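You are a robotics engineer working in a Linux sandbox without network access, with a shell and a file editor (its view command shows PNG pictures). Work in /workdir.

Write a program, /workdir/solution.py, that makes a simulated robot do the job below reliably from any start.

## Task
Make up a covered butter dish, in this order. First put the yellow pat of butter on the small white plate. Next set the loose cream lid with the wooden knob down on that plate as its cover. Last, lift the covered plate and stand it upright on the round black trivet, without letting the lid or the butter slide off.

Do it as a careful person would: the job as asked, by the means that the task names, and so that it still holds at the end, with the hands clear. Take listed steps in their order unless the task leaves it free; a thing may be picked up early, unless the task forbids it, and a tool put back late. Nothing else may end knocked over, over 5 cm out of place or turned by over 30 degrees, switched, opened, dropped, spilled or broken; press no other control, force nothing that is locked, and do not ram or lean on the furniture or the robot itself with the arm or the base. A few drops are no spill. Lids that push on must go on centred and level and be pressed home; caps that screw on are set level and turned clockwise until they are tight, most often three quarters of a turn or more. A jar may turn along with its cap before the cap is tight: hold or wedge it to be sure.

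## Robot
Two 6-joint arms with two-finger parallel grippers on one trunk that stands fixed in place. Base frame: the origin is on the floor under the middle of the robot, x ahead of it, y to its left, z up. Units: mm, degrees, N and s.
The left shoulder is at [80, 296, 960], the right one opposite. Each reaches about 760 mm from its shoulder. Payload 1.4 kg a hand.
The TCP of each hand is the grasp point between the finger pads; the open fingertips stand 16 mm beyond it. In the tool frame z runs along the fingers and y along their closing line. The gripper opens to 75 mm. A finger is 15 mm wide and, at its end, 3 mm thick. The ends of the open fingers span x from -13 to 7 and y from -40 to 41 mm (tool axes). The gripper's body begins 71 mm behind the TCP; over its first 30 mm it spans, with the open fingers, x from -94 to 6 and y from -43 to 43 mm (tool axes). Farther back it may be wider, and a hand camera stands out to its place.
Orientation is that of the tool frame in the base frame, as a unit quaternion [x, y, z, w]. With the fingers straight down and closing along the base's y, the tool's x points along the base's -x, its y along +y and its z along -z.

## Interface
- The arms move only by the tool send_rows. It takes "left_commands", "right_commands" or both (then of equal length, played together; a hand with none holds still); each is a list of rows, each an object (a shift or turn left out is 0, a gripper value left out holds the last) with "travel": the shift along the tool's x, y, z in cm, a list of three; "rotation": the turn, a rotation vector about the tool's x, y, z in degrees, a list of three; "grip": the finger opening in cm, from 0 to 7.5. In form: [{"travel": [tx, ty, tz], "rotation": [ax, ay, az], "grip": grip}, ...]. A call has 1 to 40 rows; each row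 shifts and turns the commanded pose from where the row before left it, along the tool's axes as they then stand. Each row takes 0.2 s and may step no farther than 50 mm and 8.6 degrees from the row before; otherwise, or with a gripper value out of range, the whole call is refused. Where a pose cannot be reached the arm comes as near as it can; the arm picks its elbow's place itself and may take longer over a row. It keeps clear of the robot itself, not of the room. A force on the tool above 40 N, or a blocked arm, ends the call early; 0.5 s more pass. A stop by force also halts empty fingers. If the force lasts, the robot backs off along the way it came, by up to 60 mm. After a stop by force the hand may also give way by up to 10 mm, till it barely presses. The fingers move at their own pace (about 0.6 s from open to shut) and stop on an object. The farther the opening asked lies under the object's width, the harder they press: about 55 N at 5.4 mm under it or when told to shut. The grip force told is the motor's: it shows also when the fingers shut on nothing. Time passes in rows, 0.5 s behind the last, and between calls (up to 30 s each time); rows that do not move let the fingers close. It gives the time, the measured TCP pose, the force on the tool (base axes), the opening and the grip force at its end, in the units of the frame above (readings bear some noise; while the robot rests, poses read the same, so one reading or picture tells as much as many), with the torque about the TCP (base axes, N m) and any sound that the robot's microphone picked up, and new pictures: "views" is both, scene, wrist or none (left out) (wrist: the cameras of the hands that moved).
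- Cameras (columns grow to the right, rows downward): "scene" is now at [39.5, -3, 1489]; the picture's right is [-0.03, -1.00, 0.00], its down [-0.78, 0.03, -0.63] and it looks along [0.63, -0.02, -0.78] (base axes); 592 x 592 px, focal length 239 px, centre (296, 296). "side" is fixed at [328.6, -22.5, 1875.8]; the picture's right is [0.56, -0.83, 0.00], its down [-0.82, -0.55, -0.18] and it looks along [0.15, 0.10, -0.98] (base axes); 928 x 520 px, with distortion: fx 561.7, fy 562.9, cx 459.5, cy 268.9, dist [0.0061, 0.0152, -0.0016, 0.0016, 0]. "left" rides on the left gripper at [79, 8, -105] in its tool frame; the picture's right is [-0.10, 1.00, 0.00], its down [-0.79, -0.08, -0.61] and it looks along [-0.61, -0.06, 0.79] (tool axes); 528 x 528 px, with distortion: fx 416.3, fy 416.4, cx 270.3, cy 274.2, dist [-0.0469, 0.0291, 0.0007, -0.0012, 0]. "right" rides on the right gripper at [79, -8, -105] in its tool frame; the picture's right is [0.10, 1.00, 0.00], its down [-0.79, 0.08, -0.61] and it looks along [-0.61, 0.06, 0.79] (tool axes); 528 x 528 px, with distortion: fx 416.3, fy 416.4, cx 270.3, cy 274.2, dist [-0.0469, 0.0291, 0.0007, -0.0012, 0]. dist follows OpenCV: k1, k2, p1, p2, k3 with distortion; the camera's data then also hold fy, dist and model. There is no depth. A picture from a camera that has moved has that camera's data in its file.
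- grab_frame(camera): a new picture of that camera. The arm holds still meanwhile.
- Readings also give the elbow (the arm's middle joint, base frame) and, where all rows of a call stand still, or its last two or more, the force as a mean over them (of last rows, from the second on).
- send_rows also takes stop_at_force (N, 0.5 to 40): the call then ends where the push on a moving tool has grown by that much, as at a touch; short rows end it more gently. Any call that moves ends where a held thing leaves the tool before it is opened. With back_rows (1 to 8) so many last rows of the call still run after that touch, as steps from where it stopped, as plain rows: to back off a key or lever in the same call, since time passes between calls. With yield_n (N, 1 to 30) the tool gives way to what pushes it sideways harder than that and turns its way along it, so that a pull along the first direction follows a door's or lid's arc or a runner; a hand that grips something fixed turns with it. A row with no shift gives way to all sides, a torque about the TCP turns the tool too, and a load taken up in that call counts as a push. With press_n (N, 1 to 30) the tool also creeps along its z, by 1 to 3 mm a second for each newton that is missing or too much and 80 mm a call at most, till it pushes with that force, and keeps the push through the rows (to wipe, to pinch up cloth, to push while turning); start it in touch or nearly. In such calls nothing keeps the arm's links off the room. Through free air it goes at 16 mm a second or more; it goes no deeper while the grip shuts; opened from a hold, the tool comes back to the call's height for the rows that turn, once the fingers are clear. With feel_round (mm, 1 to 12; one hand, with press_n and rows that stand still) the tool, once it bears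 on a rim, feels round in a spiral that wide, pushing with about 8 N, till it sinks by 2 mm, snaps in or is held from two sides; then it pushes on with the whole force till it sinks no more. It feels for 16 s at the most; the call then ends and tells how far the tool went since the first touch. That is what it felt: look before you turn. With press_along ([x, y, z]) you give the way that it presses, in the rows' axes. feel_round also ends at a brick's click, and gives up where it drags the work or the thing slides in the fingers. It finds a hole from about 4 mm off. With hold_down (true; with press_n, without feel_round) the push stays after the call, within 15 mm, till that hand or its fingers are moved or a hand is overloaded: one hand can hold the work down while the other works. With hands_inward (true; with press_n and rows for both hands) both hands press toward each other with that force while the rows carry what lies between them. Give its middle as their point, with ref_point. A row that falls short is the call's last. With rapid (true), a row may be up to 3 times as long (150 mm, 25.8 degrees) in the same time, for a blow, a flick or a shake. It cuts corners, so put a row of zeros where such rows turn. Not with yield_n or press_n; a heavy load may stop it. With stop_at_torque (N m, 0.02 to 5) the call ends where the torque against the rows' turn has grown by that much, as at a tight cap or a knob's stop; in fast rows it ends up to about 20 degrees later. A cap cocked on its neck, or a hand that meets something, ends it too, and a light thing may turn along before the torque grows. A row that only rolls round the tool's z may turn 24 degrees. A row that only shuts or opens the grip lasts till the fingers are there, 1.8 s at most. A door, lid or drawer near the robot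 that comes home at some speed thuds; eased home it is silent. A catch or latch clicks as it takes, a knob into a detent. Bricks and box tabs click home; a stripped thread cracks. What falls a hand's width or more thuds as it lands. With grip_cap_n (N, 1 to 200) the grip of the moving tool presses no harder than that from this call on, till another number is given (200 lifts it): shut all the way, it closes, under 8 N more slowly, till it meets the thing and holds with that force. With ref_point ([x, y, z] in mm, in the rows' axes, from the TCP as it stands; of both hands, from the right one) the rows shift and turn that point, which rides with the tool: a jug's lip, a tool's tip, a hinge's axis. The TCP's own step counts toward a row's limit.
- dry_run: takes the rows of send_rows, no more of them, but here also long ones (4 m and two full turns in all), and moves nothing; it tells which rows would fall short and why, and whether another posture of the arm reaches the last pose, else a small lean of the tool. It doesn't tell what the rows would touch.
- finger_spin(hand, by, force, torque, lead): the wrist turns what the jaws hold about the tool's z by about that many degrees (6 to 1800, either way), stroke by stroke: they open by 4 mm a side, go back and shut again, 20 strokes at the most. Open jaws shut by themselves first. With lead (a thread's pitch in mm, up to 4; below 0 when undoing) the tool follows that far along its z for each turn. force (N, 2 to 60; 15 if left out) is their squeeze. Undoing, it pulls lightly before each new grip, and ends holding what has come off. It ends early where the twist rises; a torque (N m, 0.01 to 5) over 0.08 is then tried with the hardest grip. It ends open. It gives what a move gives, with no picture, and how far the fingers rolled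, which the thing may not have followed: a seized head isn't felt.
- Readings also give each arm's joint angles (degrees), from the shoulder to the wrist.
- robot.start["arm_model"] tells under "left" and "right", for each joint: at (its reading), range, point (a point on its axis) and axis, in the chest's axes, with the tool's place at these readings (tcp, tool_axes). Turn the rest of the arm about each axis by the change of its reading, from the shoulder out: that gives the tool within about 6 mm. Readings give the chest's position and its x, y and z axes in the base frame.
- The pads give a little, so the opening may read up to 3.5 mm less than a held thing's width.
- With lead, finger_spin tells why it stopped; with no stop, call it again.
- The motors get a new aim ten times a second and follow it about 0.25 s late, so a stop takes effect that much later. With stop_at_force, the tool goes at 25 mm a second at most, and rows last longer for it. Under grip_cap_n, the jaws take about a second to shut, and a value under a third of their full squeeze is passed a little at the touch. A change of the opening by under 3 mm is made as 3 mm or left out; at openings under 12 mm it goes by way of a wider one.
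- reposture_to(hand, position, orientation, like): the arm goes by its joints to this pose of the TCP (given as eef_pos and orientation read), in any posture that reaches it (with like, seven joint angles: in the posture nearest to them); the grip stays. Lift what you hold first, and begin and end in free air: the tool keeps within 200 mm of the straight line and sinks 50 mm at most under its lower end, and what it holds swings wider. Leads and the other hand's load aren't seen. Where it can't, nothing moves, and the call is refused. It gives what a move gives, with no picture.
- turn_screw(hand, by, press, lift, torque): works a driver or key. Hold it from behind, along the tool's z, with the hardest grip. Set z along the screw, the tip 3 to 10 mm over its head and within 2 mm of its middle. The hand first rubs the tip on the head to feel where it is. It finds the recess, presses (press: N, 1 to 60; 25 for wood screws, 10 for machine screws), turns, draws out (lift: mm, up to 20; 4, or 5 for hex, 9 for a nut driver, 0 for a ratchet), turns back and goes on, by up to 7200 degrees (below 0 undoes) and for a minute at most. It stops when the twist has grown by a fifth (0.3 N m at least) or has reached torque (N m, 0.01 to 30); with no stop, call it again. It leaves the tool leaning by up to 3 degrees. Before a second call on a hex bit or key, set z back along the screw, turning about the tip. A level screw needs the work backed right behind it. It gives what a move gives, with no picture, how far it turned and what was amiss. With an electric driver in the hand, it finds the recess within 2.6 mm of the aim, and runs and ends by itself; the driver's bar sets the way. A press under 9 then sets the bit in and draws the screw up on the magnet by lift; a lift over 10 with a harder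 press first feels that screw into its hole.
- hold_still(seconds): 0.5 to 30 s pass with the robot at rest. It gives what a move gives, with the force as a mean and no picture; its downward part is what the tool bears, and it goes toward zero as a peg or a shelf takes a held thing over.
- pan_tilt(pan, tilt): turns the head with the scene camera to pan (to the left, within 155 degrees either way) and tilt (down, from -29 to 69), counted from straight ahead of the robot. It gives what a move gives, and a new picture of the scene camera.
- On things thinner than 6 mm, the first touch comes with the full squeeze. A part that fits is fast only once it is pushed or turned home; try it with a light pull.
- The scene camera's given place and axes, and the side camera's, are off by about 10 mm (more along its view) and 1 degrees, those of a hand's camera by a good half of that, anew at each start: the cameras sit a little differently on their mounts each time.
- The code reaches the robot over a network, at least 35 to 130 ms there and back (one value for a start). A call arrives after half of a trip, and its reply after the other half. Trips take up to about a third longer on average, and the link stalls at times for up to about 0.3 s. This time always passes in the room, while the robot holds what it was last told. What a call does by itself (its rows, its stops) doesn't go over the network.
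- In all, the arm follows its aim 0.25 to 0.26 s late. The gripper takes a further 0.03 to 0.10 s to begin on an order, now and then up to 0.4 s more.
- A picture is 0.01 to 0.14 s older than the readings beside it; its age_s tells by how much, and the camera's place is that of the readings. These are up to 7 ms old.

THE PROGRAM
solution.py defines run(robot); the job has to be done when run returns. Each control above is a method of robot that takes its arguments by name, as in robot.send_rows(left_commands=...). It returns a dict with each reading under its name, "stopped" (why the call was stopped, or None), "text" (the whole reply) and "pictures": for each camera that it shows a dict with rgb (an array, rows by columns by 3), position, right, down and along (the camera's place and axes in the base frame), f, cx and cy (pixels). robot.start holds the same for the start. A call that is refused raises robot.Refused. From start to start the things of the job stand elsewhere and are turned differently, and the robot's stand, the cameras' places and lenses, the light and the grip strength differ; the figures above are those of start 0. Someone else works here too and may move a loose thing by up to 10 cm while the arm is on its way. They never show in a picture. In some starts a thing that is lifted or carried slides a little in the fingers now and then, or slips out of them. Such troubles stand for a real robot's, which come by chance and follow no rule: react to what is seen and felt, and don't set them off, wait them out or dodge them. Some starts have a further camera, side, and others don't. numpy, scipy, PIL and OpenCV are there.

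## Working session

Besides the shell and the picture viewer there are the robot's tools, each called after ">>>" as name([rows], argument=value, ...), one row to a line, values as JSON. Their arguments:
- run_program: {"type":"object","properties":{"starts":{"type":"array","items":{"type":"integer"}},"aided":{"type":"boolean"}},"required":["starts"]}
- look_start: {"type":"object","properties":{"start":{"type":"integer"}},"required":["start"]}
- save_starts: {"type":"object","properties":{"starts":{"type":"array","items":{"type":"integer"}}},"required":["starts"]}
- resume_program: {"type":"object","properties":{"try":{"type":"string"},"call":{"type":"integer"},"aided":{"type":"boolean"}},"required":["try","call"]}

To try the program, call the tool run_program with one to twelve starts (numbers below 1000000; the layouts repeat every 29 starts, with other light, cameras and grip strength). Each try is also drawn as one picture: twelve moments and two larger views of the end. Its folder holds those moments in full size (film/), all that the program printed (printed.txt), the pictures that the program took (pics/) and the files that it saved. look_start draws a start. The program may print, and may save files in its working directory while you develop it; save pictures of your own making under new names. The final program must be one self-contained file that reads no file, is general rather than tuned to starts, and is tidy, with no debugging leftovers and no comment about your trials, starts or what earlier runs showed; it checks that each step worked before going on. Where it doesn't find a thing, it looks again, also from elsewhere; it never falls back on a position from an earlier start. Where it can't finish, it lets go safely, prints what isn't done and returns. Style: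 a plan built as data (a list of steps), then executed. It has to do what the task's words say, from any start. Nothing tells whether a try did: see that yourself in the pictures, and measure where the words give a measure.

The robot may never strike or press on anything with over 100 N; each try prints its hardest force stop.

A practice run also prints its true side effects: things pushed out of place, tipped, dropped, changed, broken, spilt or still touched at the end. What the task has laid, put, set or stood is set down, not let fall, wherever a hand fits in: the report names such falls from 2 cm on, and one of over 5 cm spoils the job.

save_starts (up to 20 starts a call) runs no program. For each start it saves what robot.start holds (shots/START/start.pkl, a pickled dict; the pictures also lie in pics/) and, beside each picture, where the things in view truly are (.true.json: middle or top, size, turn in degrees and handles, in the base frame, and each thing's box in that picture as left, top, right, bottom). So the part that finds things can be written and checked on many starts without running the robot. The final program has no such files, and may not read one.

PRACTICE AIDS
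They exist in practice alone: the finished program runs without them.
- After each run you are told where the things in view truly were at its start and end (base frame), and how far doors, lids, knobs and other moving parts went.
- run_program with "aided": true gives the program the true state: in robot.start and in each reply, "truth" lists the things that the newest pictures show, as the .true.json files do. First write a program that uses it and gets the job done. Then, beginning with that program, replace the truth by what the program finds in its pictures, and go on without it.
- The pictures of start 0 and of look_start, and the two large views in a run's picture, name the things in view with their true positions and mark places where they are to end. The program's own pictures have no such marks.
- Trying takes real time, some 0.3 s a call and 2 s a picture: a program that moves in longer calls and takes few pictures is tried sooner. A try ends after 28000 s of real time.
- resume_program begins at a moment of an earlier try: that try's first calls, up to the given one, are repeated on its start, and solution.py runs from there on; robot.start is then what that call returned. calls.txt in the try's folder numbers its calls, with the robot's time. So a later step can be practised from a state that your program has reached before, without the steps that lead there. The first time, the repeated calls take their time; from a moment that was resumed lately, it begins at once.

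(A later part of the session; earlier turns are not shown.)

```bash
cd /workdir/dev; cat src/f_job.py
```

```text
# ---------------------------------------------------------------- carrying it out

# Balls that hold the hand, in the tool frame: x, y, z and radius.
BODY = np.array([[86, 0, -114, 17], [-16, 22, -88, 22], [-16, -22, -88, 22], [-44, 0, -150, 45]])
TIPS = np.array([[0, 38, 8, 8], [0, -38, 8, 8], [-8, 44, -30, 16], [-8, -44, -30, 16]])
LEAST_SCORE = {'trivet': 0.6, 'plate': 0.52, 'lid': 0.48, 'butter': 0.5}
ORDER = ['lid', 'plate', 'butter', 'trivet']    # in which they are looked for
OVER_BUTTER, OVER_PLATE = 100, 135              # a lid this near the plate's middle may lie over these
SURVEYS = [(0, 48), (18, 52), (-18, 52)]        # the head's pan and tilt


@dataclass
class Cargo:
    """What a hand holds."""
    arm: Arm
    step: Step
    taken: Pose     # of the tool as the fingers shut
    seat: Pose      # of the thing in the tool frame then
    hold: Pose      # of the thing in the tool frame now
    riders: dict    # their poses in the thing's frame

    @property
    def origin(self):
        return self.taken.apply(self.seat.p)

    @property
    def pose(self):
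        return self.arm.pose @ self.hold

    @property
    def gripped(self):
        return self.step.held[0] < self.arm.opening < self.step.held[1]

    @property
    def shape(self):
        """The thing's parts; a plate's include the lid on it."""
        cover = SHAPES['lid'] if 'lid' in self.riders else []
        return SHAPES[self.step.thing] + [part._replace(cloud=self.riders['lid'].apply(part.cloud)) for part in cover]

    def aloft(self, tool, level):
        """The tool pose raised or lowered until the thing's lowest point is at this level."""
        return tool.raised(level - (tool @ self.hold).apply(cloud(self.shape))[:, 2].min())

    def check(self, view):
        """See how the thing sits in the fingers: as before, unless another seat fits clearly better."""
        pose, spin = self.pose, 12 if self.step.thing == 'butter' else 1
        fit = view.refine(self.shape, pose, pose, np.diag([1.5, 1.5, 1.5, 1, 1, spin / 4]) ** 2, (8, 6, 4, 3, 2))
        swing = 8 * swings(np.eye(3), self.arm.pose.p, pose.p)
        slide = np.r_[self.arm.pose.R * [4, 0, 4], np.zeros((3, 3))]
        spread = swing @ swing.T + slide @ slide.T + np.diag([1.5, 1.5, 1.5, 1, 1, spin]) ** 2
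        slid = view.search(self.shape, [pose], spread, 12000, 10)[0]
        if slid.merit > fit.score + 0.07:
            fit = slid
        if fit.score > 0.36:
            self.hold = self.arm.pose.inverse() @ fit.pose
        if not self.gripped:
            raise Setback(f'the {self.step.thing} is not in the fingers')


class Job:
    """Carries out a plan: one hand works while the other hand's camera watches."""

    def __init__(self, robot):
        self.robot, self.chart = robot, Chart()
        self.head = Head(robot, self.chart)
        self.arms = [Arm(robot, self.chart, side) for side in SIDES]
        self.cargo = None
        self.overview = None    # the head camera's latest view
        self.homes = {}         # where each thing was first seen
        self.doubted = set()    # supports that were looked for anew because the hand cameras lost them
        self.tries = Counter()  # of each arm since the last good grip
        self.done = Counter()   # how often each step was carried out
        self.covered = False    # whether the lid may be hiding the butter

    # Seeing

    def riders(self, name):
        """What stands on a thing, with its pose in that thing's frame."""
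        return {other: self.chart.pose(name).inverse() @ self.chart.pose(other)
                for other, (support, within, _) in RESTS.items()
                if support == name == 'plate' and self.chart.gap(other, name) < within}

    def find(self, eye, view, name, places=None):
        """The fit of a thing where it is charted, or else near the given places; None if there is none."""
        near, view.pose = places is None, eye.camera
        seeds = [self.chart.pose(name)] if near else [self.chart.resting(name, np.array(place)) for place in places]
        spread = self.chart.spread(eye, name if near else None, seeds[len(seeds) // 2].p)
        wander, tipping = (3, 4 if name in self.chart.askew else 1) if near else (35, 2)
        spread += np.diag([wander, wander, 3 * tipping, tipping, tipping, 0]) ** 2
        sure = np.trace(spread[:3, :3]) < 15 ** 2
        least = LEAST_SCORE[name] - 0.1 * sure + 0.12 * (name not in self.homes)
        fits = seek(view, name, seeds, spread, quick=sure)
        found = next((fit for fit in fits if fit.score > least
                      and (sure and fit.width > 80 or view.coloured_like(SHAPES[name], fit.pose))), None)
        best = found or fits[0]
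        return self.chart.may_lean(name, best.pose.p[:2]) and seek_leaning(view, name, best) or found

    def sight(self, eye, view, name, moved=True, along=()):
        """Find a charted thing again. It may have been moved with what it bears; a lid then shows where to."""
        along = {*along, *self.riders(name)}
        if 'lid' in along:
            along.remove('lid')
            if 'lid' not in view.sought:
                self.sight(eye, view, 'lid', moved, {name, *along})
        before = self.chart[name].copy()
        around = before + list(product((-80, 0, 80), repeat=2))
        fit = self.find(eye, view, name) or moved and self.find(eye, view, name, around)
        if fit:
            self.chart.note(eye, name, fit)
            shift = self.chart[name] - before
            if norm(shift) > 12:
                for other in along:
                    self.chart.put(other, self.chart.pose(other).nudged(np.r_[shift, np.zeros(4)]), 4)
        view.pose = eye.camera
        view.hide(self.chart.pose(name).apply(cloud(SHAPES[name])), 4)
        view.sought.add(name)
        return bool(fit)

    def watch(self, arm, name):
        if not self.sight(arm, arm.look(), name):
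            raise Setback(f'the {name} is not where it was')

    def under_cover(self, name):
        """Whether a thing may be out of sight because another one stands over it."""
        if name == 'butter':
            return self.covered and self.chart.gap('lid', 'plate') < OVER_BUTTER
        return name == 'trivet' and self.chart.gap('plate', 'trivet') < 45

    def scan(self, eye, view, names):
        """Chart those of the things that a picture shows: near their last places, or at first anywhere."""
        bases = np.array([arm.kinematics.base[:2] for arm in self.arms])
        grid = [place for place in product(range(360, 880, 85), range(-595, 600, 85))
                if norm(bases - place).min() < 820]
        first, fits = eye.camera, {}
        for name in ORDER:
            known = name in self.homes
            places = self.chart[name] + list(product(range(-160, 161, 80), repeat=2)) if known else grid
            searches = [None, places] if name in self.chart.askew else [places, None] if known else [places]
            fit = fits[name] = next(filter(None, (self.find(eye, view, name, where) for where in searches)), None)
            if fit and (name != 'plate' or fits['lid'] and apart(fit.pose, fits['lid'].pose) < 45):
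                view.hide(fit.pose.apply(cloud(SHAPES[name])), 1)
        found = [name for name in SHAPES if fits[name] and name in names]
        for name in found:
            self.chart.note(eye, name, fits[name]._replace(pose=eye.camera @ first.inverse() @ fits[name].pose))
            self.homes.setdefault(name, self.chart[name].copy())
        view.pose = eye.camera
        return found

    def peer(self, name):
        """Look for a thing with the hand cameras: where it was, or else all along the counter."""
        for place in [self.chart[name]] if name in self.homes else product([600], (100, -100, 380, -380)):
            point = np.array([*place, self.chart.counter])
            arm = self.nearer(point)
            arm.grip(75)
            arm.face(point, point)
            found = self.scan(arm, arm.look(), [name])
            arm.park()
            if found:
                return True
        return False

    def survey(self):
        """With the arms out of the way, find every thing anew."""
        for arm in self.arms:
            arm.park()
        missing = ORDER
        for pan, tilt in SURVEYS:
            if not all(map(self.under_cover, missing)):
                self.overview = self.head.look(pan, tilt)
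                found = self.scan(self.head, self.overview, missing)
                missing = [name for name in missing if name not in found]
        for name in missing:
            if not (self.under_cover(name) or self.peer(name)):
                raise Setback(f'cannot see the {name}')
        if 'butter' in missing and self.under_cover('butter'):
            self.chart.put('butter', self.chart.pose('plate'), 4)

    def nearer(self, point):
        return min(self.arms, key=lambda arm: norm(point - arm.kinematics.base))

    def other(self, arm):
        return self.arms[1 - self.arms.index(arm)]

    def post_watcher(self, eye, step):
        """Have the idle hand's camera face the place where the thing is to go, and get its bearings."""
        eye.grip(75)
        eye.face(self.site(step), self.chart.pose(step.thing).p)
        view = eye.look()
        for name in ('lid', 'plate', 'trivet'):
            self.sight(eye, view, name, moved=name == step.onto)

    def watch_cargo(self):
        """See how the thing sits in the fingers and where it is to go; tell whether that place was seen."""
        cargo = self.cargo
        arm, step, eye = cargo.arm, cargo.step, self.other(cargo.arm)
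        near = arm.look()
        cargo.check(near)
        if cargo.pose.tilt() > (cargo.taken @ cargo.seat).tilt() + step.droop:
            cargo.hold = cargo.seat
            if norm(cargo.pose.p - self.site(step)) > step.within:
                raise Setback(f'the {step.thing} has tipped in the fingers')
        if not step.onto:
            return True
        far = eye.look()
        for *centre, radius in BODY:
            far.hide(arm.pose.apply(centre) + radius * unit(rounded_block((2, 2, 2), 1) - UP))
        for finger in fingers(arm.opening):
            far.hide(arm.pose.apply(finger), 1)
        if apart(cargo.pose, self.chart.pose(step.onto)) < 170:
            fit = far.search(cargo.shape, [cargo.pose], np.diag([7., 7, 7, 2, 2, 2]) ** 2)[0]
            if fit.score > 0.45:
                self.chart.note_held(eye, arm, cargo.pose, fit)
        for view, camera in ((far, eye.camera), (near, arm.camera)):
            view.pose = camera
            view.hide(cargo.pose.apply(cloud(cargo.shape)))
        return self.sight(eye, far, step.onto) or self.sight(arm, near, step.onto, moved=False)

    # Choosing poses

    def site(self, step):
        """Where the thing's base is to come."""
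        return self.chart.resting(step.thing, self.chart[step.onto] if step.onto else np.array(step.spot)).p

    def room(self, name, spots):
        """The least gap between a thing at each of these spots and the other things."""
        others = [other for other in SHAPES if other in self.chart and other not in (name, *self.riders(name))]
        return np.min([norm(spots - self.chart[other]) - EXTENTS[other][0] for other in others], 0) - EXTENTS[name][0]

    def free_spot(self, name, arms):
        """A bare spot among the things' first places, as near as can be to the given arms."""
        shares = np.array([s for s in product(range(7), repeat=len(self.homes)) if sum(s) == 6]) / 6
        spots = np.c_[shares @ list(self.homes.values()), np.full(len(shares), self.chart.counter)]
        radius, view = EXTENTS[name][0], self.overview
        disc = rings([(share * (radius + 10), 0) for share in (.3, .6, .8, 1)], 24)
        pixels = view.project(spots[:, None] + disc)
        colours, shown = view.sample(pixels), view.shows(pixels)
        odd = np.any(np.abs(colours - np.median(colours[shown], 0)) > [.45, .08, .06], -1) & shown
        costs = 3000 * odd.mean(1) + np.max([norm((spots - arm.kinematics.base)[:, :2]) for arm in arms], 0)
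        costs += 30 * np.maximum(30 - self.room(name, spots[:, :2]), 0)
        return spots[costs.argmin(), :2]

    def refuge(self):
        """The tool pose that sets the cargo down on the first free spot along the way back."""
        cargo = self.cargo
        spots = np.linspace(cargo.pose.p, cargo.origin, 15)[:, :2]
        for spot in spots[self.room(cargo.step.thing, spots) > 15]:
            tool = self.landing(cargo.arm, cargo.step.aside(spot), cargo.hold)[1]
            if tool is not None:
                return tool
        return cargo.taken

    def clearance(self, tool, step):
        """The least gap between the hand and the counter or a thing that the step does not touch."""
        gaps = [np.min(tool.apply(BODY[:, :3])[:, 2] - BODY[:, 3]) - self.chart.counter]
        for name in SHAPES:
            if name in self.chart and name not in (step.thing, *step.riders):
                touched = name == step.onto or self.chart.gap(name, step.onto) < 45
                balls = BODY if touched else np.r_[BODY, TIPS]
                x, y, z = (tool.apply(balls[:, :3]) - self.chart.pose(name).p).T
                radius, height = EXTENTS[name]
                gaps.append(np.min(np.maximum(np.hypot(x, y) - radius, z - height) - balls[:, 3]))
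        return min(gaps)

    def strain(self, arm, step, tool):
        """The cost of working at a pose; it is infinite where the arm cannot."""
        margin = min(map(arm.margin, (tool, tool.raised(step.height))))
        if margin < 3:
            return np.inf
        return 0.012 * max(40 - margin, 0) ** 2 + 0.1 * max(18 - self.clearance(tool, step), 0) ** 2

    def landing(self, arm, step, hold):
        """The cost and the tool pose for setting a held thing down."""
        point = self.site(step)
        bearing = arm.kinematics.bearing(point)
        out, best = toward(bearing), (np.inf, None)
        for share, skew in product((0, .5, 1), (0, -15, 15, -30, 30, -45, 45)):
            short, lean = share * np.array(step.leeway)
            R = turn(lean * np.cross(out, UP)) @ turn((bearing + skew - heading(hold.R[2])) * UP)
            tool, cost = Pose(point - short * out, R) @ hold.inverse(), 12 * share + 0.15 * abs(skew)
            if cost < best[0]:
                best = cheapest([best, (cost + self.strain(arm, step, tool), tool)])
        return best

    def grasp(self, step, arms):
        """The arm and the tool pose that best serve both taking the thing and setting it down."""
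        pose, best = self.chart.pose(step.thing), (np.inf, None, None)
        yaw = heading((pose.tipping().inverse() @ pose).R[:, 0])
        for arm in arms:
            for cost, grip in step.grips(yaw, arm.kinematics.bearing(pose.p), SIDES[arm.name]):
                tool = pose.tipping() @ grip
                cost += self.strain(arm, step, tool)
                cost += 0.1 * norm(tool.minus(arm.pose)[3:]) if len(arms) == 1 else 25 * self.tries[arm]
                if cost < best[0] and arm.margin(tool.backed(45)) > 0:
                    cost += self.landing(arm, step, tool.inverse() @ pose)[0]
                    best = cheapest([best, (cost, arm, tool)])
        if best[1] is None:
            raise Setback(f'no arm can reach far enough to {step.words}')
        return best[1:]

    # Handling

    def lookout(self, arm, tool):
        """A pose over and short of a grip, from which the hand camera sees the thing."""
        poses = [tool.backed(back).raised(up) for back, up in ((110, 15), (90, 25), (70, 35), (50, 45), (45, 20))]
        return next((pose for pose in poses if arm.margin(pose) > 3), tool.backed(45))

    def approach(self, arm, step, tool):
        """Bring the open fingers round a thing by eye; false where it has been moved meanwhile."""
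        first = self.chart.pose(step.thing)

        def goal():
            pose = self.chart.pose(step.thing)
            yaw = (heading(pose.R[:, 0]) - heading(first.R[:, 0]) + 45) % 90 - 45
            return Pose(pose.p, turn(yaw * UP) @ first.R) @ first.inverse() @ tool

        for back, opening in step.stations.items():
            far = back == max(step.stations)
            if abs(opening - arm.opening) > 3:
                arm.grip(opening)
            arm.settle(goal().backed(back + 7), 5, 25 if far else 8, tries=1 if far else 2)
            arm.settle(goal().backed(back), 5 if far else 2, 12 if far else 5, tries=4)
            self.watch(arm, step.thing)
            if norm(goal().backed(back).p - arm.pose.p) > (18 if back > 20 else 7):
                return False
        arm.settle(goal(), 2.5, 5, tries=3)
        return norm(goal().p - arm.pose.p) < 5

    def take(self, step):
        """Grip the step's thing, and check by the opening that it is between the fingers."""
        arm, tool = self.grasp(step, self.arms)
        self.tries[arm] += 1
        if step.onto:
            self.post_watcher(self.other(arm), step)
        arm.grip(max(40, *step.stations.values()))
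        for _ in range(4):
            arm.move(self.lookout(arm, tool))
            before = self.chart.pose(step.thing)
            self.watch(arm, step.thing)
            tool = self.grasp(step, [arm])[1]
            if apart(before, self.chart.pose(step.thing)) < 30:
                if self.approach(arm, step, tool):
                    break
                arm.move(arm.pose.backed(30), 12)
                tool = self.grasp(step, [arm])[1]
        else:
            raise Setback(f'cannot bring the fingers round the {step.thing}')
        seat = arm.pose.inverse() @ self.chart.pose(step.thing)
        self.cargo = Cargo(arm, step, arm.pose, seat, seat, self.riders(step.thing))
        for name in (step.thing, *self.cargo.riders):
            self.chart.forget(name)
        arm.grip(0, step.squeeze)
        if not self.cargo.gripped:
            raise Setback(f'the fingers missed the {step.thing}')
        arm.load = step.mass, self.cargo.hold.p
        self.tries.clear()

    def level(self, goal):
        """The lowest level at which the cargo and the hand pass clear of everything on the way to a goal."""
        cargo = self.cargo
        arm, step = cargo.arm, cargo.step
        way = [arm.between(arm.pose, goal, share) for share in np.linspace(0, 1, 12)]
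        levels = max(self.chart.counter + step.height, cargo.origin[2] + 15) + np.arange(0, 32, 8)
        for level in levels:
            tools = [cargo.aloft(tool, level) for tool in way]
            if all(self.clearance(tool, step) > 14 and arm.margin(tool) > 0 for tool in tools):
                return level
        return levels[0]

    def carry(self):
        """Bring the cargo over its place by eye, and set it down."""
        cargo = self.cargo
        arm, step = cargo.arm, cargo.step

        def landing():
            tool = self.landing(arm, step, cargo.hold)[1]
            if tool is None:
                raise Setback(f'the place for the {step.thing} is out of reach')
            return tool

        level = self.level(landing())
        for _ in range(16):
            arm.settle(cargo.aloft(arm.pose, level), 5, step.pace / 2, tries=3)
            seen = self.watch_cargo()
            goal = cargo.aloft(landing(), level)
            left = apart(goal, arm.pose)
            if left < 8:
                break
            arm.move(cargo.aloft(arm.between(arm.pose, goal, 1 / np.ceil(left / step.stride)), level), step.pace)
        if not seen and step.onto not in self.doubted:
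            self.doubted.add(step.onto)
            raise Setback(f'the {step.onto} is not where it was')
        arm.settle(landing().raised(11), 2.5, 6)
        self.watch_cargo()
        if apart(landing(), arm.pose) > 15:
            raise Setback(f'the {step.onto} has been moved')
        arm.set_down(landing())

    def release(self):
        """Open the fingers, draw them off and see where the thing stands."""
        cargo = self.cargo
        arm, step, pose, tool = cargo.arm, cargo.step, cargo.pose, cargo.arm.pose
        arm.load = arm.EMPTY
        arm.grip(min(arm.opening + 16, step.stations[0]))
        self.cargo = None
        self.chart.put(step.thing, pose, 5)
        for name, seat in cargo.riders.items():
            self.chart.put(name, pose @ seat, 5)
        arm.settle(tool, 3, 8, tries=3)
        arm.move(tool.backed(35), 8)
        arm.move(self.lookout(arm, tool), 20)
        view = arm.look()
        for name in filter(None, (step.thing, step.onto)):
            self.sight(arm, view, name, moved=False)

    def recover(self):
        """After a setback: put down what is still held, and let go."""
        cargo = self.cargo
        if not cargo:
            return
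        arm, pace, cargo.hold = cargo.arm, cargo.step.pace, cargo.seat
        try:
            arm.send([{}] * 6)
            if cargo.gripped:
                tool = self.refuge()
                if apart(arm.pose, tool) > 10:
                    level = self.level(tool)
                    arm.settle(cargo.aloft(arm.pose, level), 4, pace / 2, tries=2)
                    arm.move(cargo.aloft(tool, level), pace)
                arm.set_down(tool)
        finally:
            self.release()

    # The course of the job

    def undone(self, plan):
        """The steps still to do. None is redone for a trifle once it was done twice, or a later one is done."""
        left, later = [], False
        for step in reversed(plan):
            grace = 6 * (later or self.done[step.words] > 1)
            if (self.chart.gap(step.thing, step.onto) < step.within + grace
                    and self.chart.pose(step.thing).tilt() < step.slant + grace):
                later = True
            else:
                left.insert(0, step)
        return left

    def detours(self, names, arms):
        """Steps that set one of the things aside, near the given arms."""
        spots = [(name, self.free_spot(name, arms)) for name in names]
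        return [STEPS[name].aside(spot) for name, spot in spots if norm(spot - self.chart[name]) > 40]

    def prepare(self, step):
        """The step, or what has to come first: levelling or clearing the plate, or bringing a thing within reach."""
        gap = self.chart.gap('lid', 'plate')
        if self.chart.pose('plate').tilt() > STEPS['plate'].slant:
            options = self.detours(['plate'], self.arms)
        elif step.thing == 'butter' and gap < OVER_PLATE or step.thing == 'lid' and gap < OVER_BUTTER:
            arm = self.nearer(self.chart.pose('lid').p)
            options = self.detours(['lid'], [arm]) + self.detours(['lid'], [self.other(arm)])
        else:
            options = [step] + self.detours([step.thing, 'plate'], self.arms)
        for option in options:
            try:
                self.grasp(option, self.arms)
                return option
            except Setback:
                continue
        raise Setback(f'no arm can reach far enough to {step.words}')

    def execute(self, plan, rounds=18):
        """Look, do the first step that is not yet done, and look again."""
        left = plan
        for spare_rounds in reversed(range(rounds)):
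            try:
                self.recover()
                self.survey()
                left = self.undone(plan)
                if not left or spare_rounds < 2:
                    break
                step = self.prepare(left[0])
                self.take(step)
                self.covered = self.covered or step is STEPS['lid']
                self.carry()
                self.release()
                self.done[step.words] += 1
            except (Setback, self.robot.Refused) as setback:
                print('Setback:', setback)
        print('Not done: ' + '; '.join(step.words for step in left) if left else 'The covered dish is on the trivet.')


def run(robot):
    Job(robot).execute(PLAN)
```

```bash
cd /workdir/dev; cat src/z_debug.py; cat ed.py; cat bg.py; cat brief.sh; cat setdrops.py; cat toys.txt toys2.txt; ls /workdir/runs | tail -32; df -h /workdir | tail -1
```

```text
# ---- development harness
import builtins, pickle, time, traceback
_OUT = open('out.txt', 'w')
_LOG = []
_T = {}
np.set_printoptions(precision=1, suppress=True, linewidth=200)
def _p(*a): builtins.print(*a, file=_OUT, flush=True)
def _truth(name):
    try:
        if name == 'butter': return np.array(_T['butter pat']['centre']) - [0, 0, 11]
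        if name == 'trivet':
            t = _T['trivet']; return np.array(t['top']) - [0, 0, 18] if 'top' in t else np.array(t['centre']) - [0, 0, 9]
        t = _T['side plate' if name == 'plate' else name]
        return np.array(t['centre']) - [0, 0, 10 if name == 'plate' else 22]
    except KeyError: return None
class _Robot:
    def __init__(s, r): s._r, s.start, s.Refused, s.n, s.pic = r, r.start, r.Refused, 0, None
    def __getattr__(s, k):
        def f(**kw):
            rep = getattr(s._r, k)(**kw); s.n += 1
            d = {a: b for a, b in dict(rep).items() if a != 'text'}
            _LOG.append(('call', s.n, k, kw, d))
            if rep.get('truth') and rep.get('pictures'):
                _T.clear(); _T.update({x['name']: x for x in rep['truth']})
            odd = [(a, b) for a, b in d.items() if 'reach' in a or 'sound' in a or (a == 'stopped' and b)]
            if odd: _p(s.n, '   !!', odd)
            s.last = rep if 'left_eef_pos' in rep else getattr(s, 'last', None)
            return rep
        return f
def _wrap(cls, name):
    def deco(fn):
        orig = getattr(cls, name)
        setattr(cls, name, lambda self, *a, **k: fn(orig, self, *a, **k))
    return deco
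@_wrap(Arm, 'move')
def _(orig, self, goal, *a, **k):
    d = goal.p - self.pose.p
    try: orig(self, goal, *a, **k)
    finally:
        r = _R.last; h = self.name; Z = turn(-self.kinematics.bearing(goal.p) * UP); e = self.pose.minus(goal)
        _p(_R.n, ' move', h[0], goal.p.round().astype(int), 'by', (Z @ d).round().astype(int), 'err', Z @ e[:3], f'{norm(e[3:]):.1f}', 'F', Z @ r[h + '_ft_force'], 'w', self.opening, f'm{self.margin(goal):.0f}')
@_wrap(Arm, 'grip')
def _(orig, self, *a, **k):
    orig(self, *a, **k); _p(_R.n, ' grip', a, self.opening, _R.last[self.name + '_gripper_force'], 't', _R.last['time_s'])
def _name(shape): return [n for n in SHAPES if SHAPES[n][0] is shape[0]][0]
@_wrap(View, 'search')
def _(orig, self, shape, seeds, spread, *a, **k):
    fits = orig(self, shape, seeds, spread, *a, **k); name = _name(shape)
    _LOG.append(('search', _R.n, name, tuple(self.pose), [(tuple(f.pose), f.score) for f in fits[:3]], np.packbits(self.hidden), [tuple(x) for x in seeds], spread, [p.cloud for p in shape]))
    t = _truth(name); f = fits[0]
    _p(_R.n, '   fit', name, len(seeds), f'{f.score:.2f}', '' if self.coloured_like(shape, f.pose) else 'COLOUR ' + ' '.join(str((100 * np.r_[self.tint(p, f.pose)]).round().astype(int)) for p in shape), f.pose.p, f'tilt {f.pose.tilt():.1f}', '' if t is None else f'-true {f.pose.p - t}')
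    return fits
@_wrap(Chart, 'note')
def _(orig, self, eye, name, fit):
    before = self.pose(name).p if name in self else None
    orig(self, eye, name, fit); t = _truth(name)
    _p(_R.n, '   note', name, f'{fit.score:.2f}', self.pose(name).p, 'ASKEW' if name in self.askew else '', '' if before is None else f'inn {fit.pose.p - before} {fit.pose.tilt():.1f}', '' if t is None else f'-true {self.pose(name).p - t}', 'err', self[eye.name])
@_wrap(Chart, 'note_held')
def _(orig, self, eye, arm, expected, fit):
    a = arm.pose.p; orig(self, eye, arm, expected, fit)
    _p(_R.n, '   held', f'{fit.score:.2f}', 'inn', fit.pose.p - expected.p, 'shift', arm.pose.p - a)
for _n in ('take', 'carry', 'release', 'survey'):
    def _mk(n):
        @_wrap(Job, n)
        def _(orig, self, *a, **k):
            _p(_R.n, '==', n, [getattr(x, 'words', '') for x in a]); return orig(self, *a, **k)
    _mk(_n)
@_wrap(Job, 'grasp')
def _(orig, self, step, arms, *a, **k):
    t = time.process_time(); out = orig(self, step, arms, *a, **k); arm, tool = out[:2]
    _p(_R.n, '  grasp', arm.name, tool.p, f'lean {180 - tool.tilt():.0f} skew {wrap(heading(tool.R[:, 2]) - arm.kinematics.bearing(tool.p)):.0f} m{arm.margin(tool):.0f} clear {self.clearance(tool, step):.0f} cpu {time.process_time() - t:.1f}')
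    return out
@_wrap(Job, 'watch_cargo')
def _(orig, self, *a, **k):
    out = orig(self, *a, **k); c = self.cargo; t = _truth(c.step.thing); tt = _T.get({'plate': 'side plate'}.get(c.step.thing, c.step.thing), {}).get('tilt')
    _p(_R.n, '   hold', c.hold.p, 'up', c.hold.R[:, 2] * 57.3, 'at', c.pose.p, f'tilt {c.pose.tilt():.1f} ({tt})', '' if t is None else f'-true {c.pose.p - t}', out)
    return out
_DROPS = {}
_DROPS = {(675, -111): ('plate', 105), (811, 105): ('plate', 130), (801, -85): ('plate', 92), (699, 155): ('plate', 150), (738, -18): ('butter', 75), (745, -78): ('butter', 55), (756, -30): ('butter', 88), (770, -135): ('lid', 48)} #DROPS
@_wrap(Job, 'carry')
def _(orig, self):
    key = [tuple(int(x) for x in (t.get('top') or t['centre'])[:2]) for t in self.robot.start.get('truth') or [] if t['name'] == 'trivet']
    c = self.cargo; thing, dist = _DROPS.get(key[0] if key else None, (None, 0))
    if thing != c.step.thing or not c.step.onto: return orig(self)
    arm = c.arm
    def move(goal, *a, **k):
        far = lambda tool: norm(((tool @ c.hold).p - self.site(c.step))[:2])
        if far(goal) > dist: return Arm.move(arm, goal, *a, **k)
        del _DROPS[key[0]]
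        Arm.move(arm, next(p for p in (arm.between(arm.pose, goal, s) for s in np.linspace(0, 1, 50)) if far(p) <= dist), *a, **k)
        arm.grip(min(arm.opening + 24, 75)); raise Setback('HARNESS let go')
    arm.move = move
    try: orig(self)
    finally: del arm.move
_run = run
def print(*a): _p('PRINT', *a); builtins.print(*a)
def run(robot):
    global _R
    _R = _Robot(robot)
    try: _run(_R)
    except Exception: _p(traceback.format_exc()); builtins.print('EXC', traceback.format_exc().splitlines()[-1])
    finally: pickle.dump({'start': robot.start, 'log': _LOG}, open('log.pkl', 'wb'))
def sub(path, old, new):
    path='/workdir/dev/src/'+path; s=open(path).read(); assert s.count(old)==1,(path,old,s.count(old)); open(path,'w').write(s.replace(old,new))
def span(path, a, b, new):
    path='/workdir/dev/src/'+path; s=open(path).read(); assert s.count(a)==1,(a,s.count(a)); i=s.index(a); j=s.index(b,i) if b else len(s); open(path,'w').write(s[:i]+new+s[j:])
G,V,C,A,P,J,D='a_geo.py b_vision.py c_chart.py d_arm.py e_plan.py f_job.py z_debug.py'.split()
import re,sys,glob,numpy as np
def vec(s): return np.array([float(x) for x in s.split()])
for pre in sys.argv[1:]:
  for d in sorted(glob.glob(f'/workdir/runs/{pre}*')):
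    try: L=open(d+'/out.txt').read().splitlines()
    except: continue
    fits=[];lean=None;op=None;hold=None;sc=None;stage=0;note=None
    for l in L:
        if '== take' in l and stage==0: stage=1
        if stage==1:
            m=re.search(r'note butter (\S+) .*inn \[([^\]]*)\].*-true \[([^\]]*)\]',l)
            if m: fits.append(f'{m[1]}/{vec(m[2])[2]:+.0f}'); note=vec(m[3])
            m=re.search(r'grasp .* lean (\d+)',l)
            if m: lean=int(m[1])
            m=re.search(r'grip \(0, 3.5\) (\S+)',l)
            if m: op=float(m[1]); stage=2
        elif stage==2:
            m=re.search(r'fit butter 1 (\S+)',l)
            if m and not sc: sc=m[1]
            m=re.search(r'hold \[([^\]]*)\] up \[([^\]]*)\]',l)
            if m:
                p,u=vec(m[1]),vec(m[2])/57.3; pad=np.array([-1,0,7])-p; h=pad@u; f=np.cross(u,[0,1,0]); hold=f'pad height {h:.0f} along {pad@f:+.0f}'; break
            if 'PRINT' in l: hold='LOST'; break
    print(d.split('/')[-1],'lean',lean,' '.join(fits),'| open',op,sc,hold)
#!/bin/bash
# usage: brief.sh run pattern
sed 's/  */ /g; s/\[ /[/g; s/ \]/]/g; s/ err \[[^]]*\]$//' /workdir/runs/$1/out.txt | grep -E "$2" | cut -c1-${3:-170}
import re,sys
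K={26:(770,17),1:(756,-30),3:(811,105),4:(772,115),6:(738,-18),7:(801,-85),8:(770,-135),10:(835,-220),11:(675,-111),12:(745,-78),13:(699,155),15:(790,-88),16:(765,12),18:(817,133),19:(824,-169),25:(745,-70),21:(792,40),28:(806,95)}
d={K[int(a)]:(b,int(c)) for a,b,c in (x.split(':') for x in sys.argv[1:])}
f='/workdir/dev/src/z_debug.py'; s=open(f).read()
open(f,'w').write(re.sub(r'(?m)^_DROPS = .*#DROPS$',f'_DROPS = {d} #DROPS',s))
1 move_butter=(60,-60,200)
2 move_plate=(50,70,200)
3 move_lid=(-60,60,150)
4 move_trivet=(-40,80,250)
6 slip_butter=60
7 slip_lid=90
8 slip_plate=120
9 slip_plate=230
10 slip_lid=150
11 slide_butter=50 slide_lid=50 slide_plate=50
12 move_trivet=(30,-70,90)
13 move_plate=(40,-50,60)
0 blind=\'lid\'
8 blind=\'butter\'
5 blind=\'trivet\'
19 blind=\'plate\'
3 gone=\'butter\'
14 move_butter=(70,60,200)
17 move_lid=(30,-90,200)
18 move_plate=(-20,90,200)
16 move_trivet=(90,30,300)
15 move_trivet=(-70,60,300)
020_start26
020_start3
020_start6
020_start8
021_start1
021_start11
021_start12
021_start13
021_start3
021_start6
021_start7
021_start8
toy_0
toy_1
toy_10
toy_11
toy_12
toy_13
toy_14
toy_15
toy_16
toy_17
toy_18
toy_19
toy_2
toy_3
toy_4
toy_5
toy_6
toy_7
toy_8
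toy_9
/dev/vda        252G  1.9G   80G   3% /
```

```bash
cd /workdir/dev; cat toy.py; ls /workdir/runs/021_start12; head -70 /workdir/runs/021_start12/out.txt | cut -c1-220
```

```text
"""Toy stand-in for the robot: tests the program's logic offline. usage: toy.py layout event..."""
import sys,os,glob,pickle,builtins
import lib
from lib import *
COL={'trivet':[(50,50,52)],'plate':[(222,218,200)],'lid':[(205,195,165),(140,95,60)],'butter':[(225,200,120)]}
FR=np.array([.1,.45,.35,.25,.1,.15])
class Toy:
    class Refused(Exception): pass
    def __init__(s,st,T,events,seed=0):
        s.start=st; s.rng=np.random.default_rng(seed); s.ev=dict(events); s.n=0; s.notes=[]
        s.P={k:true_pose(T,k) for k in SHAPES}; s.K={h:Kinematics(st,h) for h in SIDES}
        s.read={h:readpose(st,h) for h in SIDES}; s.cmd=dict(s.read); s.open={h:75. for h in SIDES}
        s.err={h:s.rng.normal(size=6)*[.4,.5,.7,1.5,1.5,1.5] for h in SIDES}
        s.mount={h:s.read[h].inverse()@given_pose(st['pictures'][h]) for h in SIDES}
        s.head=given_pose(st['pictures']['scene']); s.pt=st['head pan, tilt']; s.held=None; s.lifts={}
    def tool(s,h): return s.K[h].pose(s.K[h].solve(s.read[h])+s.err[h])
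    def rest(s,k):
        p=s.P[k].p; z=910; on=lambda o,d: norm((p-s.P[o].p)[:2])<d
        if k=='plate' and on('trivet',70): z=928
        if k=='butter' and on('plate',60): z=s.P['plate'].p[2]+6
        if k=='lid' and on('plate',70): z=s.P['plate'].p[2]+13
        s.P[k]=upright([*p[:2],z],heading(s.P[k].R[:,0]))
        return p[2]-z
    def riders(s,k): return [o for o in ('butter','lid') if k=='plate' and apart(s.P[o],s.P[k])<60]
    def drop(s):
        h,hs=s.held; s.held=None; s.notes.append(f"{list(hs)[0]} fell {[s.rest(k) for k in hs][0]:.0f}")
    def shift(s,k,d):
        for o in [k]+s.riders(k): s.P[o]=Pose(s.P[o].p+[*d,0],s.P[o].R)
        for o in ('plate','butter','lid'): s.rest(o)
        s.notes.append(f'moved {k}')
    def reply(s,stopped=None,**pics):
        s.n+=1; r={'stopped':stopped,'pictures':pics,'time_s':s.n}
        for h in SIDES: r.update({h+'_eef_pos':s.read[h].p,h+'_orientation':Rotation.from_matrix(s.read[h].R).as_quat(),h+'_opening':s.open[h],h+'_ft_force':np.zeros(3),h+'_gripper_force':0})
        return r
    def send_rows(s,left_commands=None,right_commands=None,**o):
        h='left' if left_commands else 'right'; rows=left_commands or right_commands
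        if len(rows)>40 or any(norm(np.array(r.get('travel',[0])))>5 or norm(np.array(r.get('rotation',[0])))>8.6 or not 0<=r.get('grip',0)<=7.5 for r in rows): s.notes.append('REFUSED'); raise s.Refused('rows')
        for r in rows:
            s.cmd[h]=s.cmd[h]@Pose(10*np.array(r.get('travel',[0,0,0.])),turn(r.get('rotation',[0,0,0])))
            q=s.K[h].solve(s.cmd[h]); now=s.K[h].solve(s.read[h])
            if s.K[h].margin(q)<-12: s.notes.append('SHORT'); s.cmd[h]=s.read[h]; return s.reply('short')
            if s.held and s.held[0]==h and 'plate' in s.held[1]:
                t,ax,pv=s.K[h].chain(q); g=Arm.GIVE*np.sum(ax*np.cross(s.P['plate'].p-pv,-.00981*.4*UP),1)
                floor=928 if apart(s.P['plate'],s.P['trivet'])<70 else 910
                for f in np.linspace(1,0,11):
                    if (s.K[h].pose(q+f*g+s.err[h])@s.held[1]['plate']).p[2]>floor-1: break
                q=q+f*g
            s.read[h]=s.K[h].pose(np.clip(now,q-FR,q+FR)); t=s.tool(h)
            if s.held and s.held[0]==h:
                for k,v in s.held[1].items(): s.P[k]=t@v
                k=list(s.held[1])[0]; far=apart(s.P[k],s.org)
                if s.ev.get('slip_'+k,1e9)<far: del s.ev['slip_'+k]; s.drop(); s.open[h]=0; s.cmd[h]=s.read[h]; return s.reply('left the tool')
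                if s.ev.get('slide_'+k,1e9)<far:
                    del s.ev['slide_'+k]; d=Pose(np.array([0,0,7.]),turn([0,12,0]) if k!='plate' else turn([0,8,0])); s.held=h,{a:d@b for a,b in s.held[1].items()}; s.notes.append('slid')
            for k in SHAPES:
                if 'move_'+k in s.ev and norm(t.p-s.P[k].p)<s.ev['move_'+k][2] and not (s.held and k in s.held[1]): s.shift(k,s.ev.pop('move_'+k)[:2])
            if 'grip' in r:
                g=10*r['grip']
                if g>0 and s.held and s.held[0]==h: s.drop()
                s.open[h]=g
                if g==0:
                    pad=t.apply([0,0,5]); d={k:pad-s.P[k].p for k in SHAPES}
                    for k,miss,w in (('lid',norm(d['lid']-40*UP),20.5),('butter',norm(d['butter']-14*UP),38.),('plate',np.hypot(norm(d['plate'][:2])-77,d['plate'][2]-17),2.2)):
                        if miss<9: s.held=h,{o:t.inverse()@s.P[o] for o in [k]+s.riders(k)}; s.open[h]=w; s.org=s.P[k]; break
        return s.reply()
    def shot(s,name,cam,given,hand=None):
        pic=dict(s.start['pictures'][name]); v=View(pic,cam); im=np.full((*v.size[::-1],3),165,np.uint8)
        def fill(pts,c):
            if ((pts-cam.p)@cam.R[:,2]).min()>5: cv2.fillConvexPoly(im,cv2.convexHull((16*v.project(pts)).round().astype(np.int32)),c,cv2.LINE_AA,4)
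        for k in sorted(SHAPES,key=lambda k:s.P[k].p[2]+dict(trivet=0,plate=1,butter=2,lid=3)[k]):
            if k=='butter' and apart(s.P[k],s.P['lid'])<30 and s.P['lid'].p[2]-s.P[k].p[2]<12: continue
            if k==s.ev.get('gone') or not hand and k==s.ev.get('blind'): continue
            for part,c in zip(SHAPES[k],COL[k]): fill(s.P[k].apply(part.cloud),c)
        if hand:
            for f in fingers(s.open[hand]): fill(s.tool(hand).apply(f),(35,35,35))
        pic.update(rgb=np.clip(im+s.rng.normal(size=im.shape)*2,0,255).astype(np.uint8),position=given.p,right=given.R[:,0],down=given.R[:,1],along=given.R[:,2])
        return s.reply(**{name:pic})
    def grab_frame(s,camera): return s.shot(camera,s.tool(camera)@s.mount[camera],s.read[camera]@s.mount[camera],camera)
    def pan_tilt(s,pan,tilt):
        g=Pose(s.head.p,turn(pan*UP)@turn([0,tilt-s.pt[1],0])@turn(-s.pt[0]*UP)@s.head.R)
        return s.shot('scene',g@Pose(np.array([4,-5,8.]),turn([.5,-.6,.4])),g)
def play(n,events):
    st,T=[(st,T) for m,st,T in shots() if m==n][0]; toy=Toy(st,T,events)
    d=f'/workdir/runs/toy_{n}'; os.makedirs(d,exist_ok=True); os.chdir(d)
    G={}; exec(compile(''.join(open(f).read() for f in sorted(glob.glob('/workdir/dev/src/*.py'))),'solution.py','exec'),G)
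    G['Pose']; G['fit_mount']=lambda view,nominal,opening:(nominal,1); G['run'](toy); P=toy.P
    builtins.print(n,events,'calls',toy.n,toy.notes,'gaps',[round(apart(P[a],P[b])) for a,b in (('butter','plate'),('lid','plate'),('plate','trivet'))],'held',bool(toy.held))
if __name__=='__main__': play(sys.argv[1],eval('dict('+','.join(sys.argv[2:])+')'))
calls.txt
film.png
out.txt
printed.txt
solution.py
0 == survey []
1  move l [ 298  245 1005] by [  0   0 121] err [-0.5 -0.1 -3.4] 0.4 F [-4.5  1.  -3. ] w 75.0 m20
2  move l [ 238  461 1030] by [100 200  28] err [-2.1 -0.1  2.2] 0.2 F [ 3.6 -1.4  2. ] w 75.0 m43
3  move r [ 299 -245 1005] by [  0   0 121] err [-0.9 -0.5  0.2] 0.3 F [-3.3 -0.7 -1.9] w 75.0 m21
4  move r [ 238 -461 1030] by [  99 -200   25] err [ 0.1 -0.5 -0.1] 0.3 F [4.6 1.7 2.9] w 75.0 m43
5    fit lid 96 0.84  [524.6 210.6 902.3] tilt 0.1 -true [-5.4 -9.4 -7.7]
5    fit plate 96 0.90  [417.4   6.2 908.7] tilt 1.3 -true [-10.6  -9.8  -1.3]
5    fit butter 576 0.74  [ 582.6 -191.2  888.6] tilt 1.0 -true [  9.6 -15.2 -21.4]
5    fit trivet 96 0.89  [725.4 -85.7 911.5] tilt 0.6 -true [-19.6  -7.7   1.5]
5    note trivet 0.89 [723.5 -83.7 910. ]   -true [-21.5  -5.7   0. ] err [ 0.   0.   0.1 -0.1 -0.1  0.1]
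5    note plate 0.90 [419.2   6.4 910.3]   -true [-8.8 -9.6  0.3] err [-0.   0.2  0.5  0.2 -0.   0. ]
5    note lid 0.84 [521.5 209.3 909.8]   -true [ -8.5 -10.7  -0.2] err [-0.  -0.1 -0.5  0.2 -0.   0. ]
5    note butter 0.74 [ 567.6 -184.9  909.7]   -true [-5.4 -8.9 -0.3] err [ 0.  -0.2 -0.5  0.2 -0.   0. ]
5   grasp right [ 563.2 -184.6  929.3] lean 30 skew -16 m41 clear 58 cpu 0.0
5 == take ['put the butter on the plate']
5   grasp right [ 563.2 -184.6  929.3] lean 30 skew -16 m41 clear 58 cpu 0.0
6  grip (75,) 75.0 0.1 t 13.4
7  move l [ 267  266 1060] by [  62 -186   28] err [1.7 1.9 0.8] 0.7 F [-1.6 -0.7 -1.8] w 75.0 m26
8    fit lid 1 0.87  [534.1 209.  919.4] tilt 1.3 -true [  4.1 -11.    9.4]
8    note lid 0.87 [527.6 209.1 910.1]  inn [11.9 -0.2  9.7] 1.3 -true [ -2.4 -10.9   0.1] err [0.5 0.  0.3 0.5 0.9 0.2]
8    fit plate 1 0.67  [420.4   3.7 910. ] tilt 1.6 -true [ -7.6 -12.3  -0. ]
8    note plate 0.67 [423.9   3.3 912.3]  inn [-4.1 -2.7 -0.1] 1.6 -true [ -4.1 -12.7   2.3] err [-0.   0.4  0.8 -0.1  0.  -0.3]
8    fit trivet 1 0.82  [734.4 -95.8 916.2] tilt 1.2 -true [-10.6 -17.8   6.2]
8    note trivet 0.82 [737.5 -86.5 909.8]  inn [-5.6 -5.7  4. ] 1.2 -true [-7.5 -8.5 -0.2] err [-0.2 -0.2  0.7  0.1  0.8  0.7]
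9  grip (70,) 69.9 0.1 t 21.5
10  move r [ 508 -182 1040] by [333 201  10] err [-1.2  2.2 -1.5] 0.4 F [-5.8 -1.1 -2.8] w 69.9 m31
11    fit butter 6 0.77  [ 556.2 -180.2  925.9] tilt 0.9 -true [-16.8  -4.2  15.9]
11    note butter 0.77 [ 565.  -187.2  912.1]  inn [-14.7   4.6  16.1] 0.9 -true [ -8.  -11.2   2.1] err [-1.3  1.8 -0.  -1.2 -0.3  0.5]
11   grasp right [ 560.7 -187.2  931.6] lean 30 skew -12 m42 clear 58 cpu 0.0
12  move r [ 535 -188  977] by [ 18  -5 -49] err [0.2 3.  1.6] 0.3 F [-1.7 -0.2  0.5] w 69.9 m42
13  move r [ 538 -188  971] by [ 3 -4 -8] err [-0.2 -0.4 -3.7] 0.4 F [5.7 0.5 3.3] w 69.9 m42
14    fit butter 6 0.64  [ 565.9 -189.4  907.5] tilt 0.1 -true [ -7.1 -13.4  -2.5]
14    note butter 0.64 [ 563.7 -188.4  912.6]  inn [ 0.9 -2.2 -4.6] 0.1 -true [ -9.3 -12.4   2.6] err [-1.   1.5 -0.4 -0.5  0.1  0.7]
15  move r [ 545 -188  957] by [  8  -3 -14] err [-0.7  0.7 -2.6] 0.8 F [-0.5  0.   1.2] w 69.9 m43
16  move r [ 548 -188  951] by [ 4 -2 -3] err [-0.5 -2.  -3.5] 0.5 F [-3.4  1.2 -1. ] w 69.9 m43
17  move r [ 548 -188  951] by [1 2 3] err [ 1.1 -1.9  0.1] 0.6 F [ 1.9 -0.5  0.3] w 69.9 m43
18  move r [ 548 -188  951] by [-1  2  0] err [ 0.8 -0.9 -0.9] 0.4 F [7.8 0.5 2.6] w 69.9 m43
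19    fit butter 6 0.58  [ 564.3 -185.   910.3] tilt 0.3 -true [-8.7 -9.   0.3]
19    note butter 0.58 [ 563.7 -186.6  912.4]  inn [ 0.6  3.4 -2.3] 0.3 -true [ -9.3 -10.6   2.4] err [-1.4  1.2 -0.2 -0.6 -0.9 -0.4]
20  move r [ 556 -187  938] by [  7   2 -14] err [ 1.1 -1.6  1.7] 0.6 F [-1.6 -0.8  0.8] w 69.9 m42
21  move r [ 559 -187  932] by [ 2  1 -8] err [ 0.4  1.  -2. ] 0.3 F [-8.3 -0.4 -2.4] w 69.9 m42
22  move r [ 559 -187  932] by [ 0 -1  2] err [ 0.7 -0.5 -1.1] 0.3 F [-2.7  0.2 -1.1] w 69.9 m42
23    fit butter 6 0.52  [ 565.8 -186.5  909.6] tilt 0.3 -true [ -7.2 -10.5  -0.4]
23    note butter 0.52 [ 563.8 -186.9  912.2]  inn [ 2.1  0.2 -2.8] 0.3 -true [ -9.2 -10.9   2.2] err [-1.4  0.8  0.2 -0.7 -0.9 -0.3]
24  grip (0, 3.5) 36.3 2.9 t 40.2
24 == carry []
25    !! [('stopped', 'stopped in row 6 (right hand): the held thing left the tool; the commanded pose is now the measured one')]
25  move r [ 559 -187  966] by [ 0  0 34] err [-0.1 -1.  -1.9] 0.4 F [-3.1  0.5 -1.4] w 0.0 m34
PRINT Setback: the right arm was stopped: stopped in row 6 (right hand): the held thing left the tool; the commanded pose is now the measured one
26 == release []
27  grip (16.0,) 16.0 0.0 t 46.8
28  move r [ 542 -188  995] by [-17   5  29] err [ 0.5 -0.1 -1.7] 0.2 F [ 6.3 -0.3 -0.3] w 16.0 m33
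29  move r [ 504 -187 1075] by [-37  10  82] err [-1.   1.   0.6] 0.3 F [-6.6 -0.4 -6.1] w 16.0 m17
30    fit butter 6 0.35  [ 563.9 -188.9  911. ] tilt 0.1 -true [  2.9 -10.9  -8. ]
30    fit plate 1 0.00  [418.7   5.6 912.2] tilt 0.0 -true [ -9.3 -10.4   2.2]
30 == survey []
31  move l [ 238  461 1030] by [111 160 -29] err [-0.9 -1.4  0.4] 0.4 F [-4.3 -0.4 -4.2] w 75.0 m43
32  move r [ 238 -461 1030] by [ -13 -381  -46] err [-1.6  1.2  2.3] 0.5 F [3.  1.  2.1] w 16.0 m41
33    fit lid 25 0.84  [525.1 209.9 911.3] tilt 0.5 -true [ -4.9 -10.1   1.3]
33    fit plate 25 0.90  [416.4   6.4 914.7] tilt 1.0 -true [-11.6  -9.6   4.7]
33    fit butter 150 0.40  [ 558.9 -201.3  912.4] tilt 0.1 -true [ -2.1 -23.3  -6.6]
33    fit butter 6 0.40  [ 561.1 -184.8  910.7] tilt 0.0 -true [ 0.1 -6.8 -8.3]
33    fit trivet 25 0.87  [727.9 -90.  915.2] tilt 0.9 -true [-17.1 -12.    5.2]
33    note trivet 0.87 [730.4 -90.2 912.1]  inn [-2.9  0.6  3. ] 0.9 -true [-14.6 -12.2   2.1] err [ 0.6 -3.8 -8.7 -0.   0.1  0.7]
33    note plate 0.90 [418.2   6.1 912.3]  inn [-2.3  0.8  2.4] 1.1 -true [-9.8 -9.9  2.3] err [-0.  -3.2 -8.5  0.   0.1  0.7]
33    note lid 0.84 [524.4 210.5 912.2]  inn [ 1.1 -1.1 -1.5] 0.5 -true [-5.6 -9.5  2.2] err [-0.3 -3.7 -9.4  0.   0.1  0.7]
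34    fit lid 25 0.84  [529.8 207.9 909.4] tilt 0.2 -true [ -0.2 -12.1  -0.6]
34    fit plate 25 0.88  [419.9   3.9 914.3] tilt 0.6 -true [ -8.1 -12.1   4.3]
34    fit butter 150 0.37  [ 570.2 -191.5  912.6] tilt 0.1 -true [  9.2 -13.5  -6.4]
34    fit butter 6 0.37  [ 567.7 -190.2  914.9] tilt 0.1 -true [  6.7 -12.2  -4.1]
```

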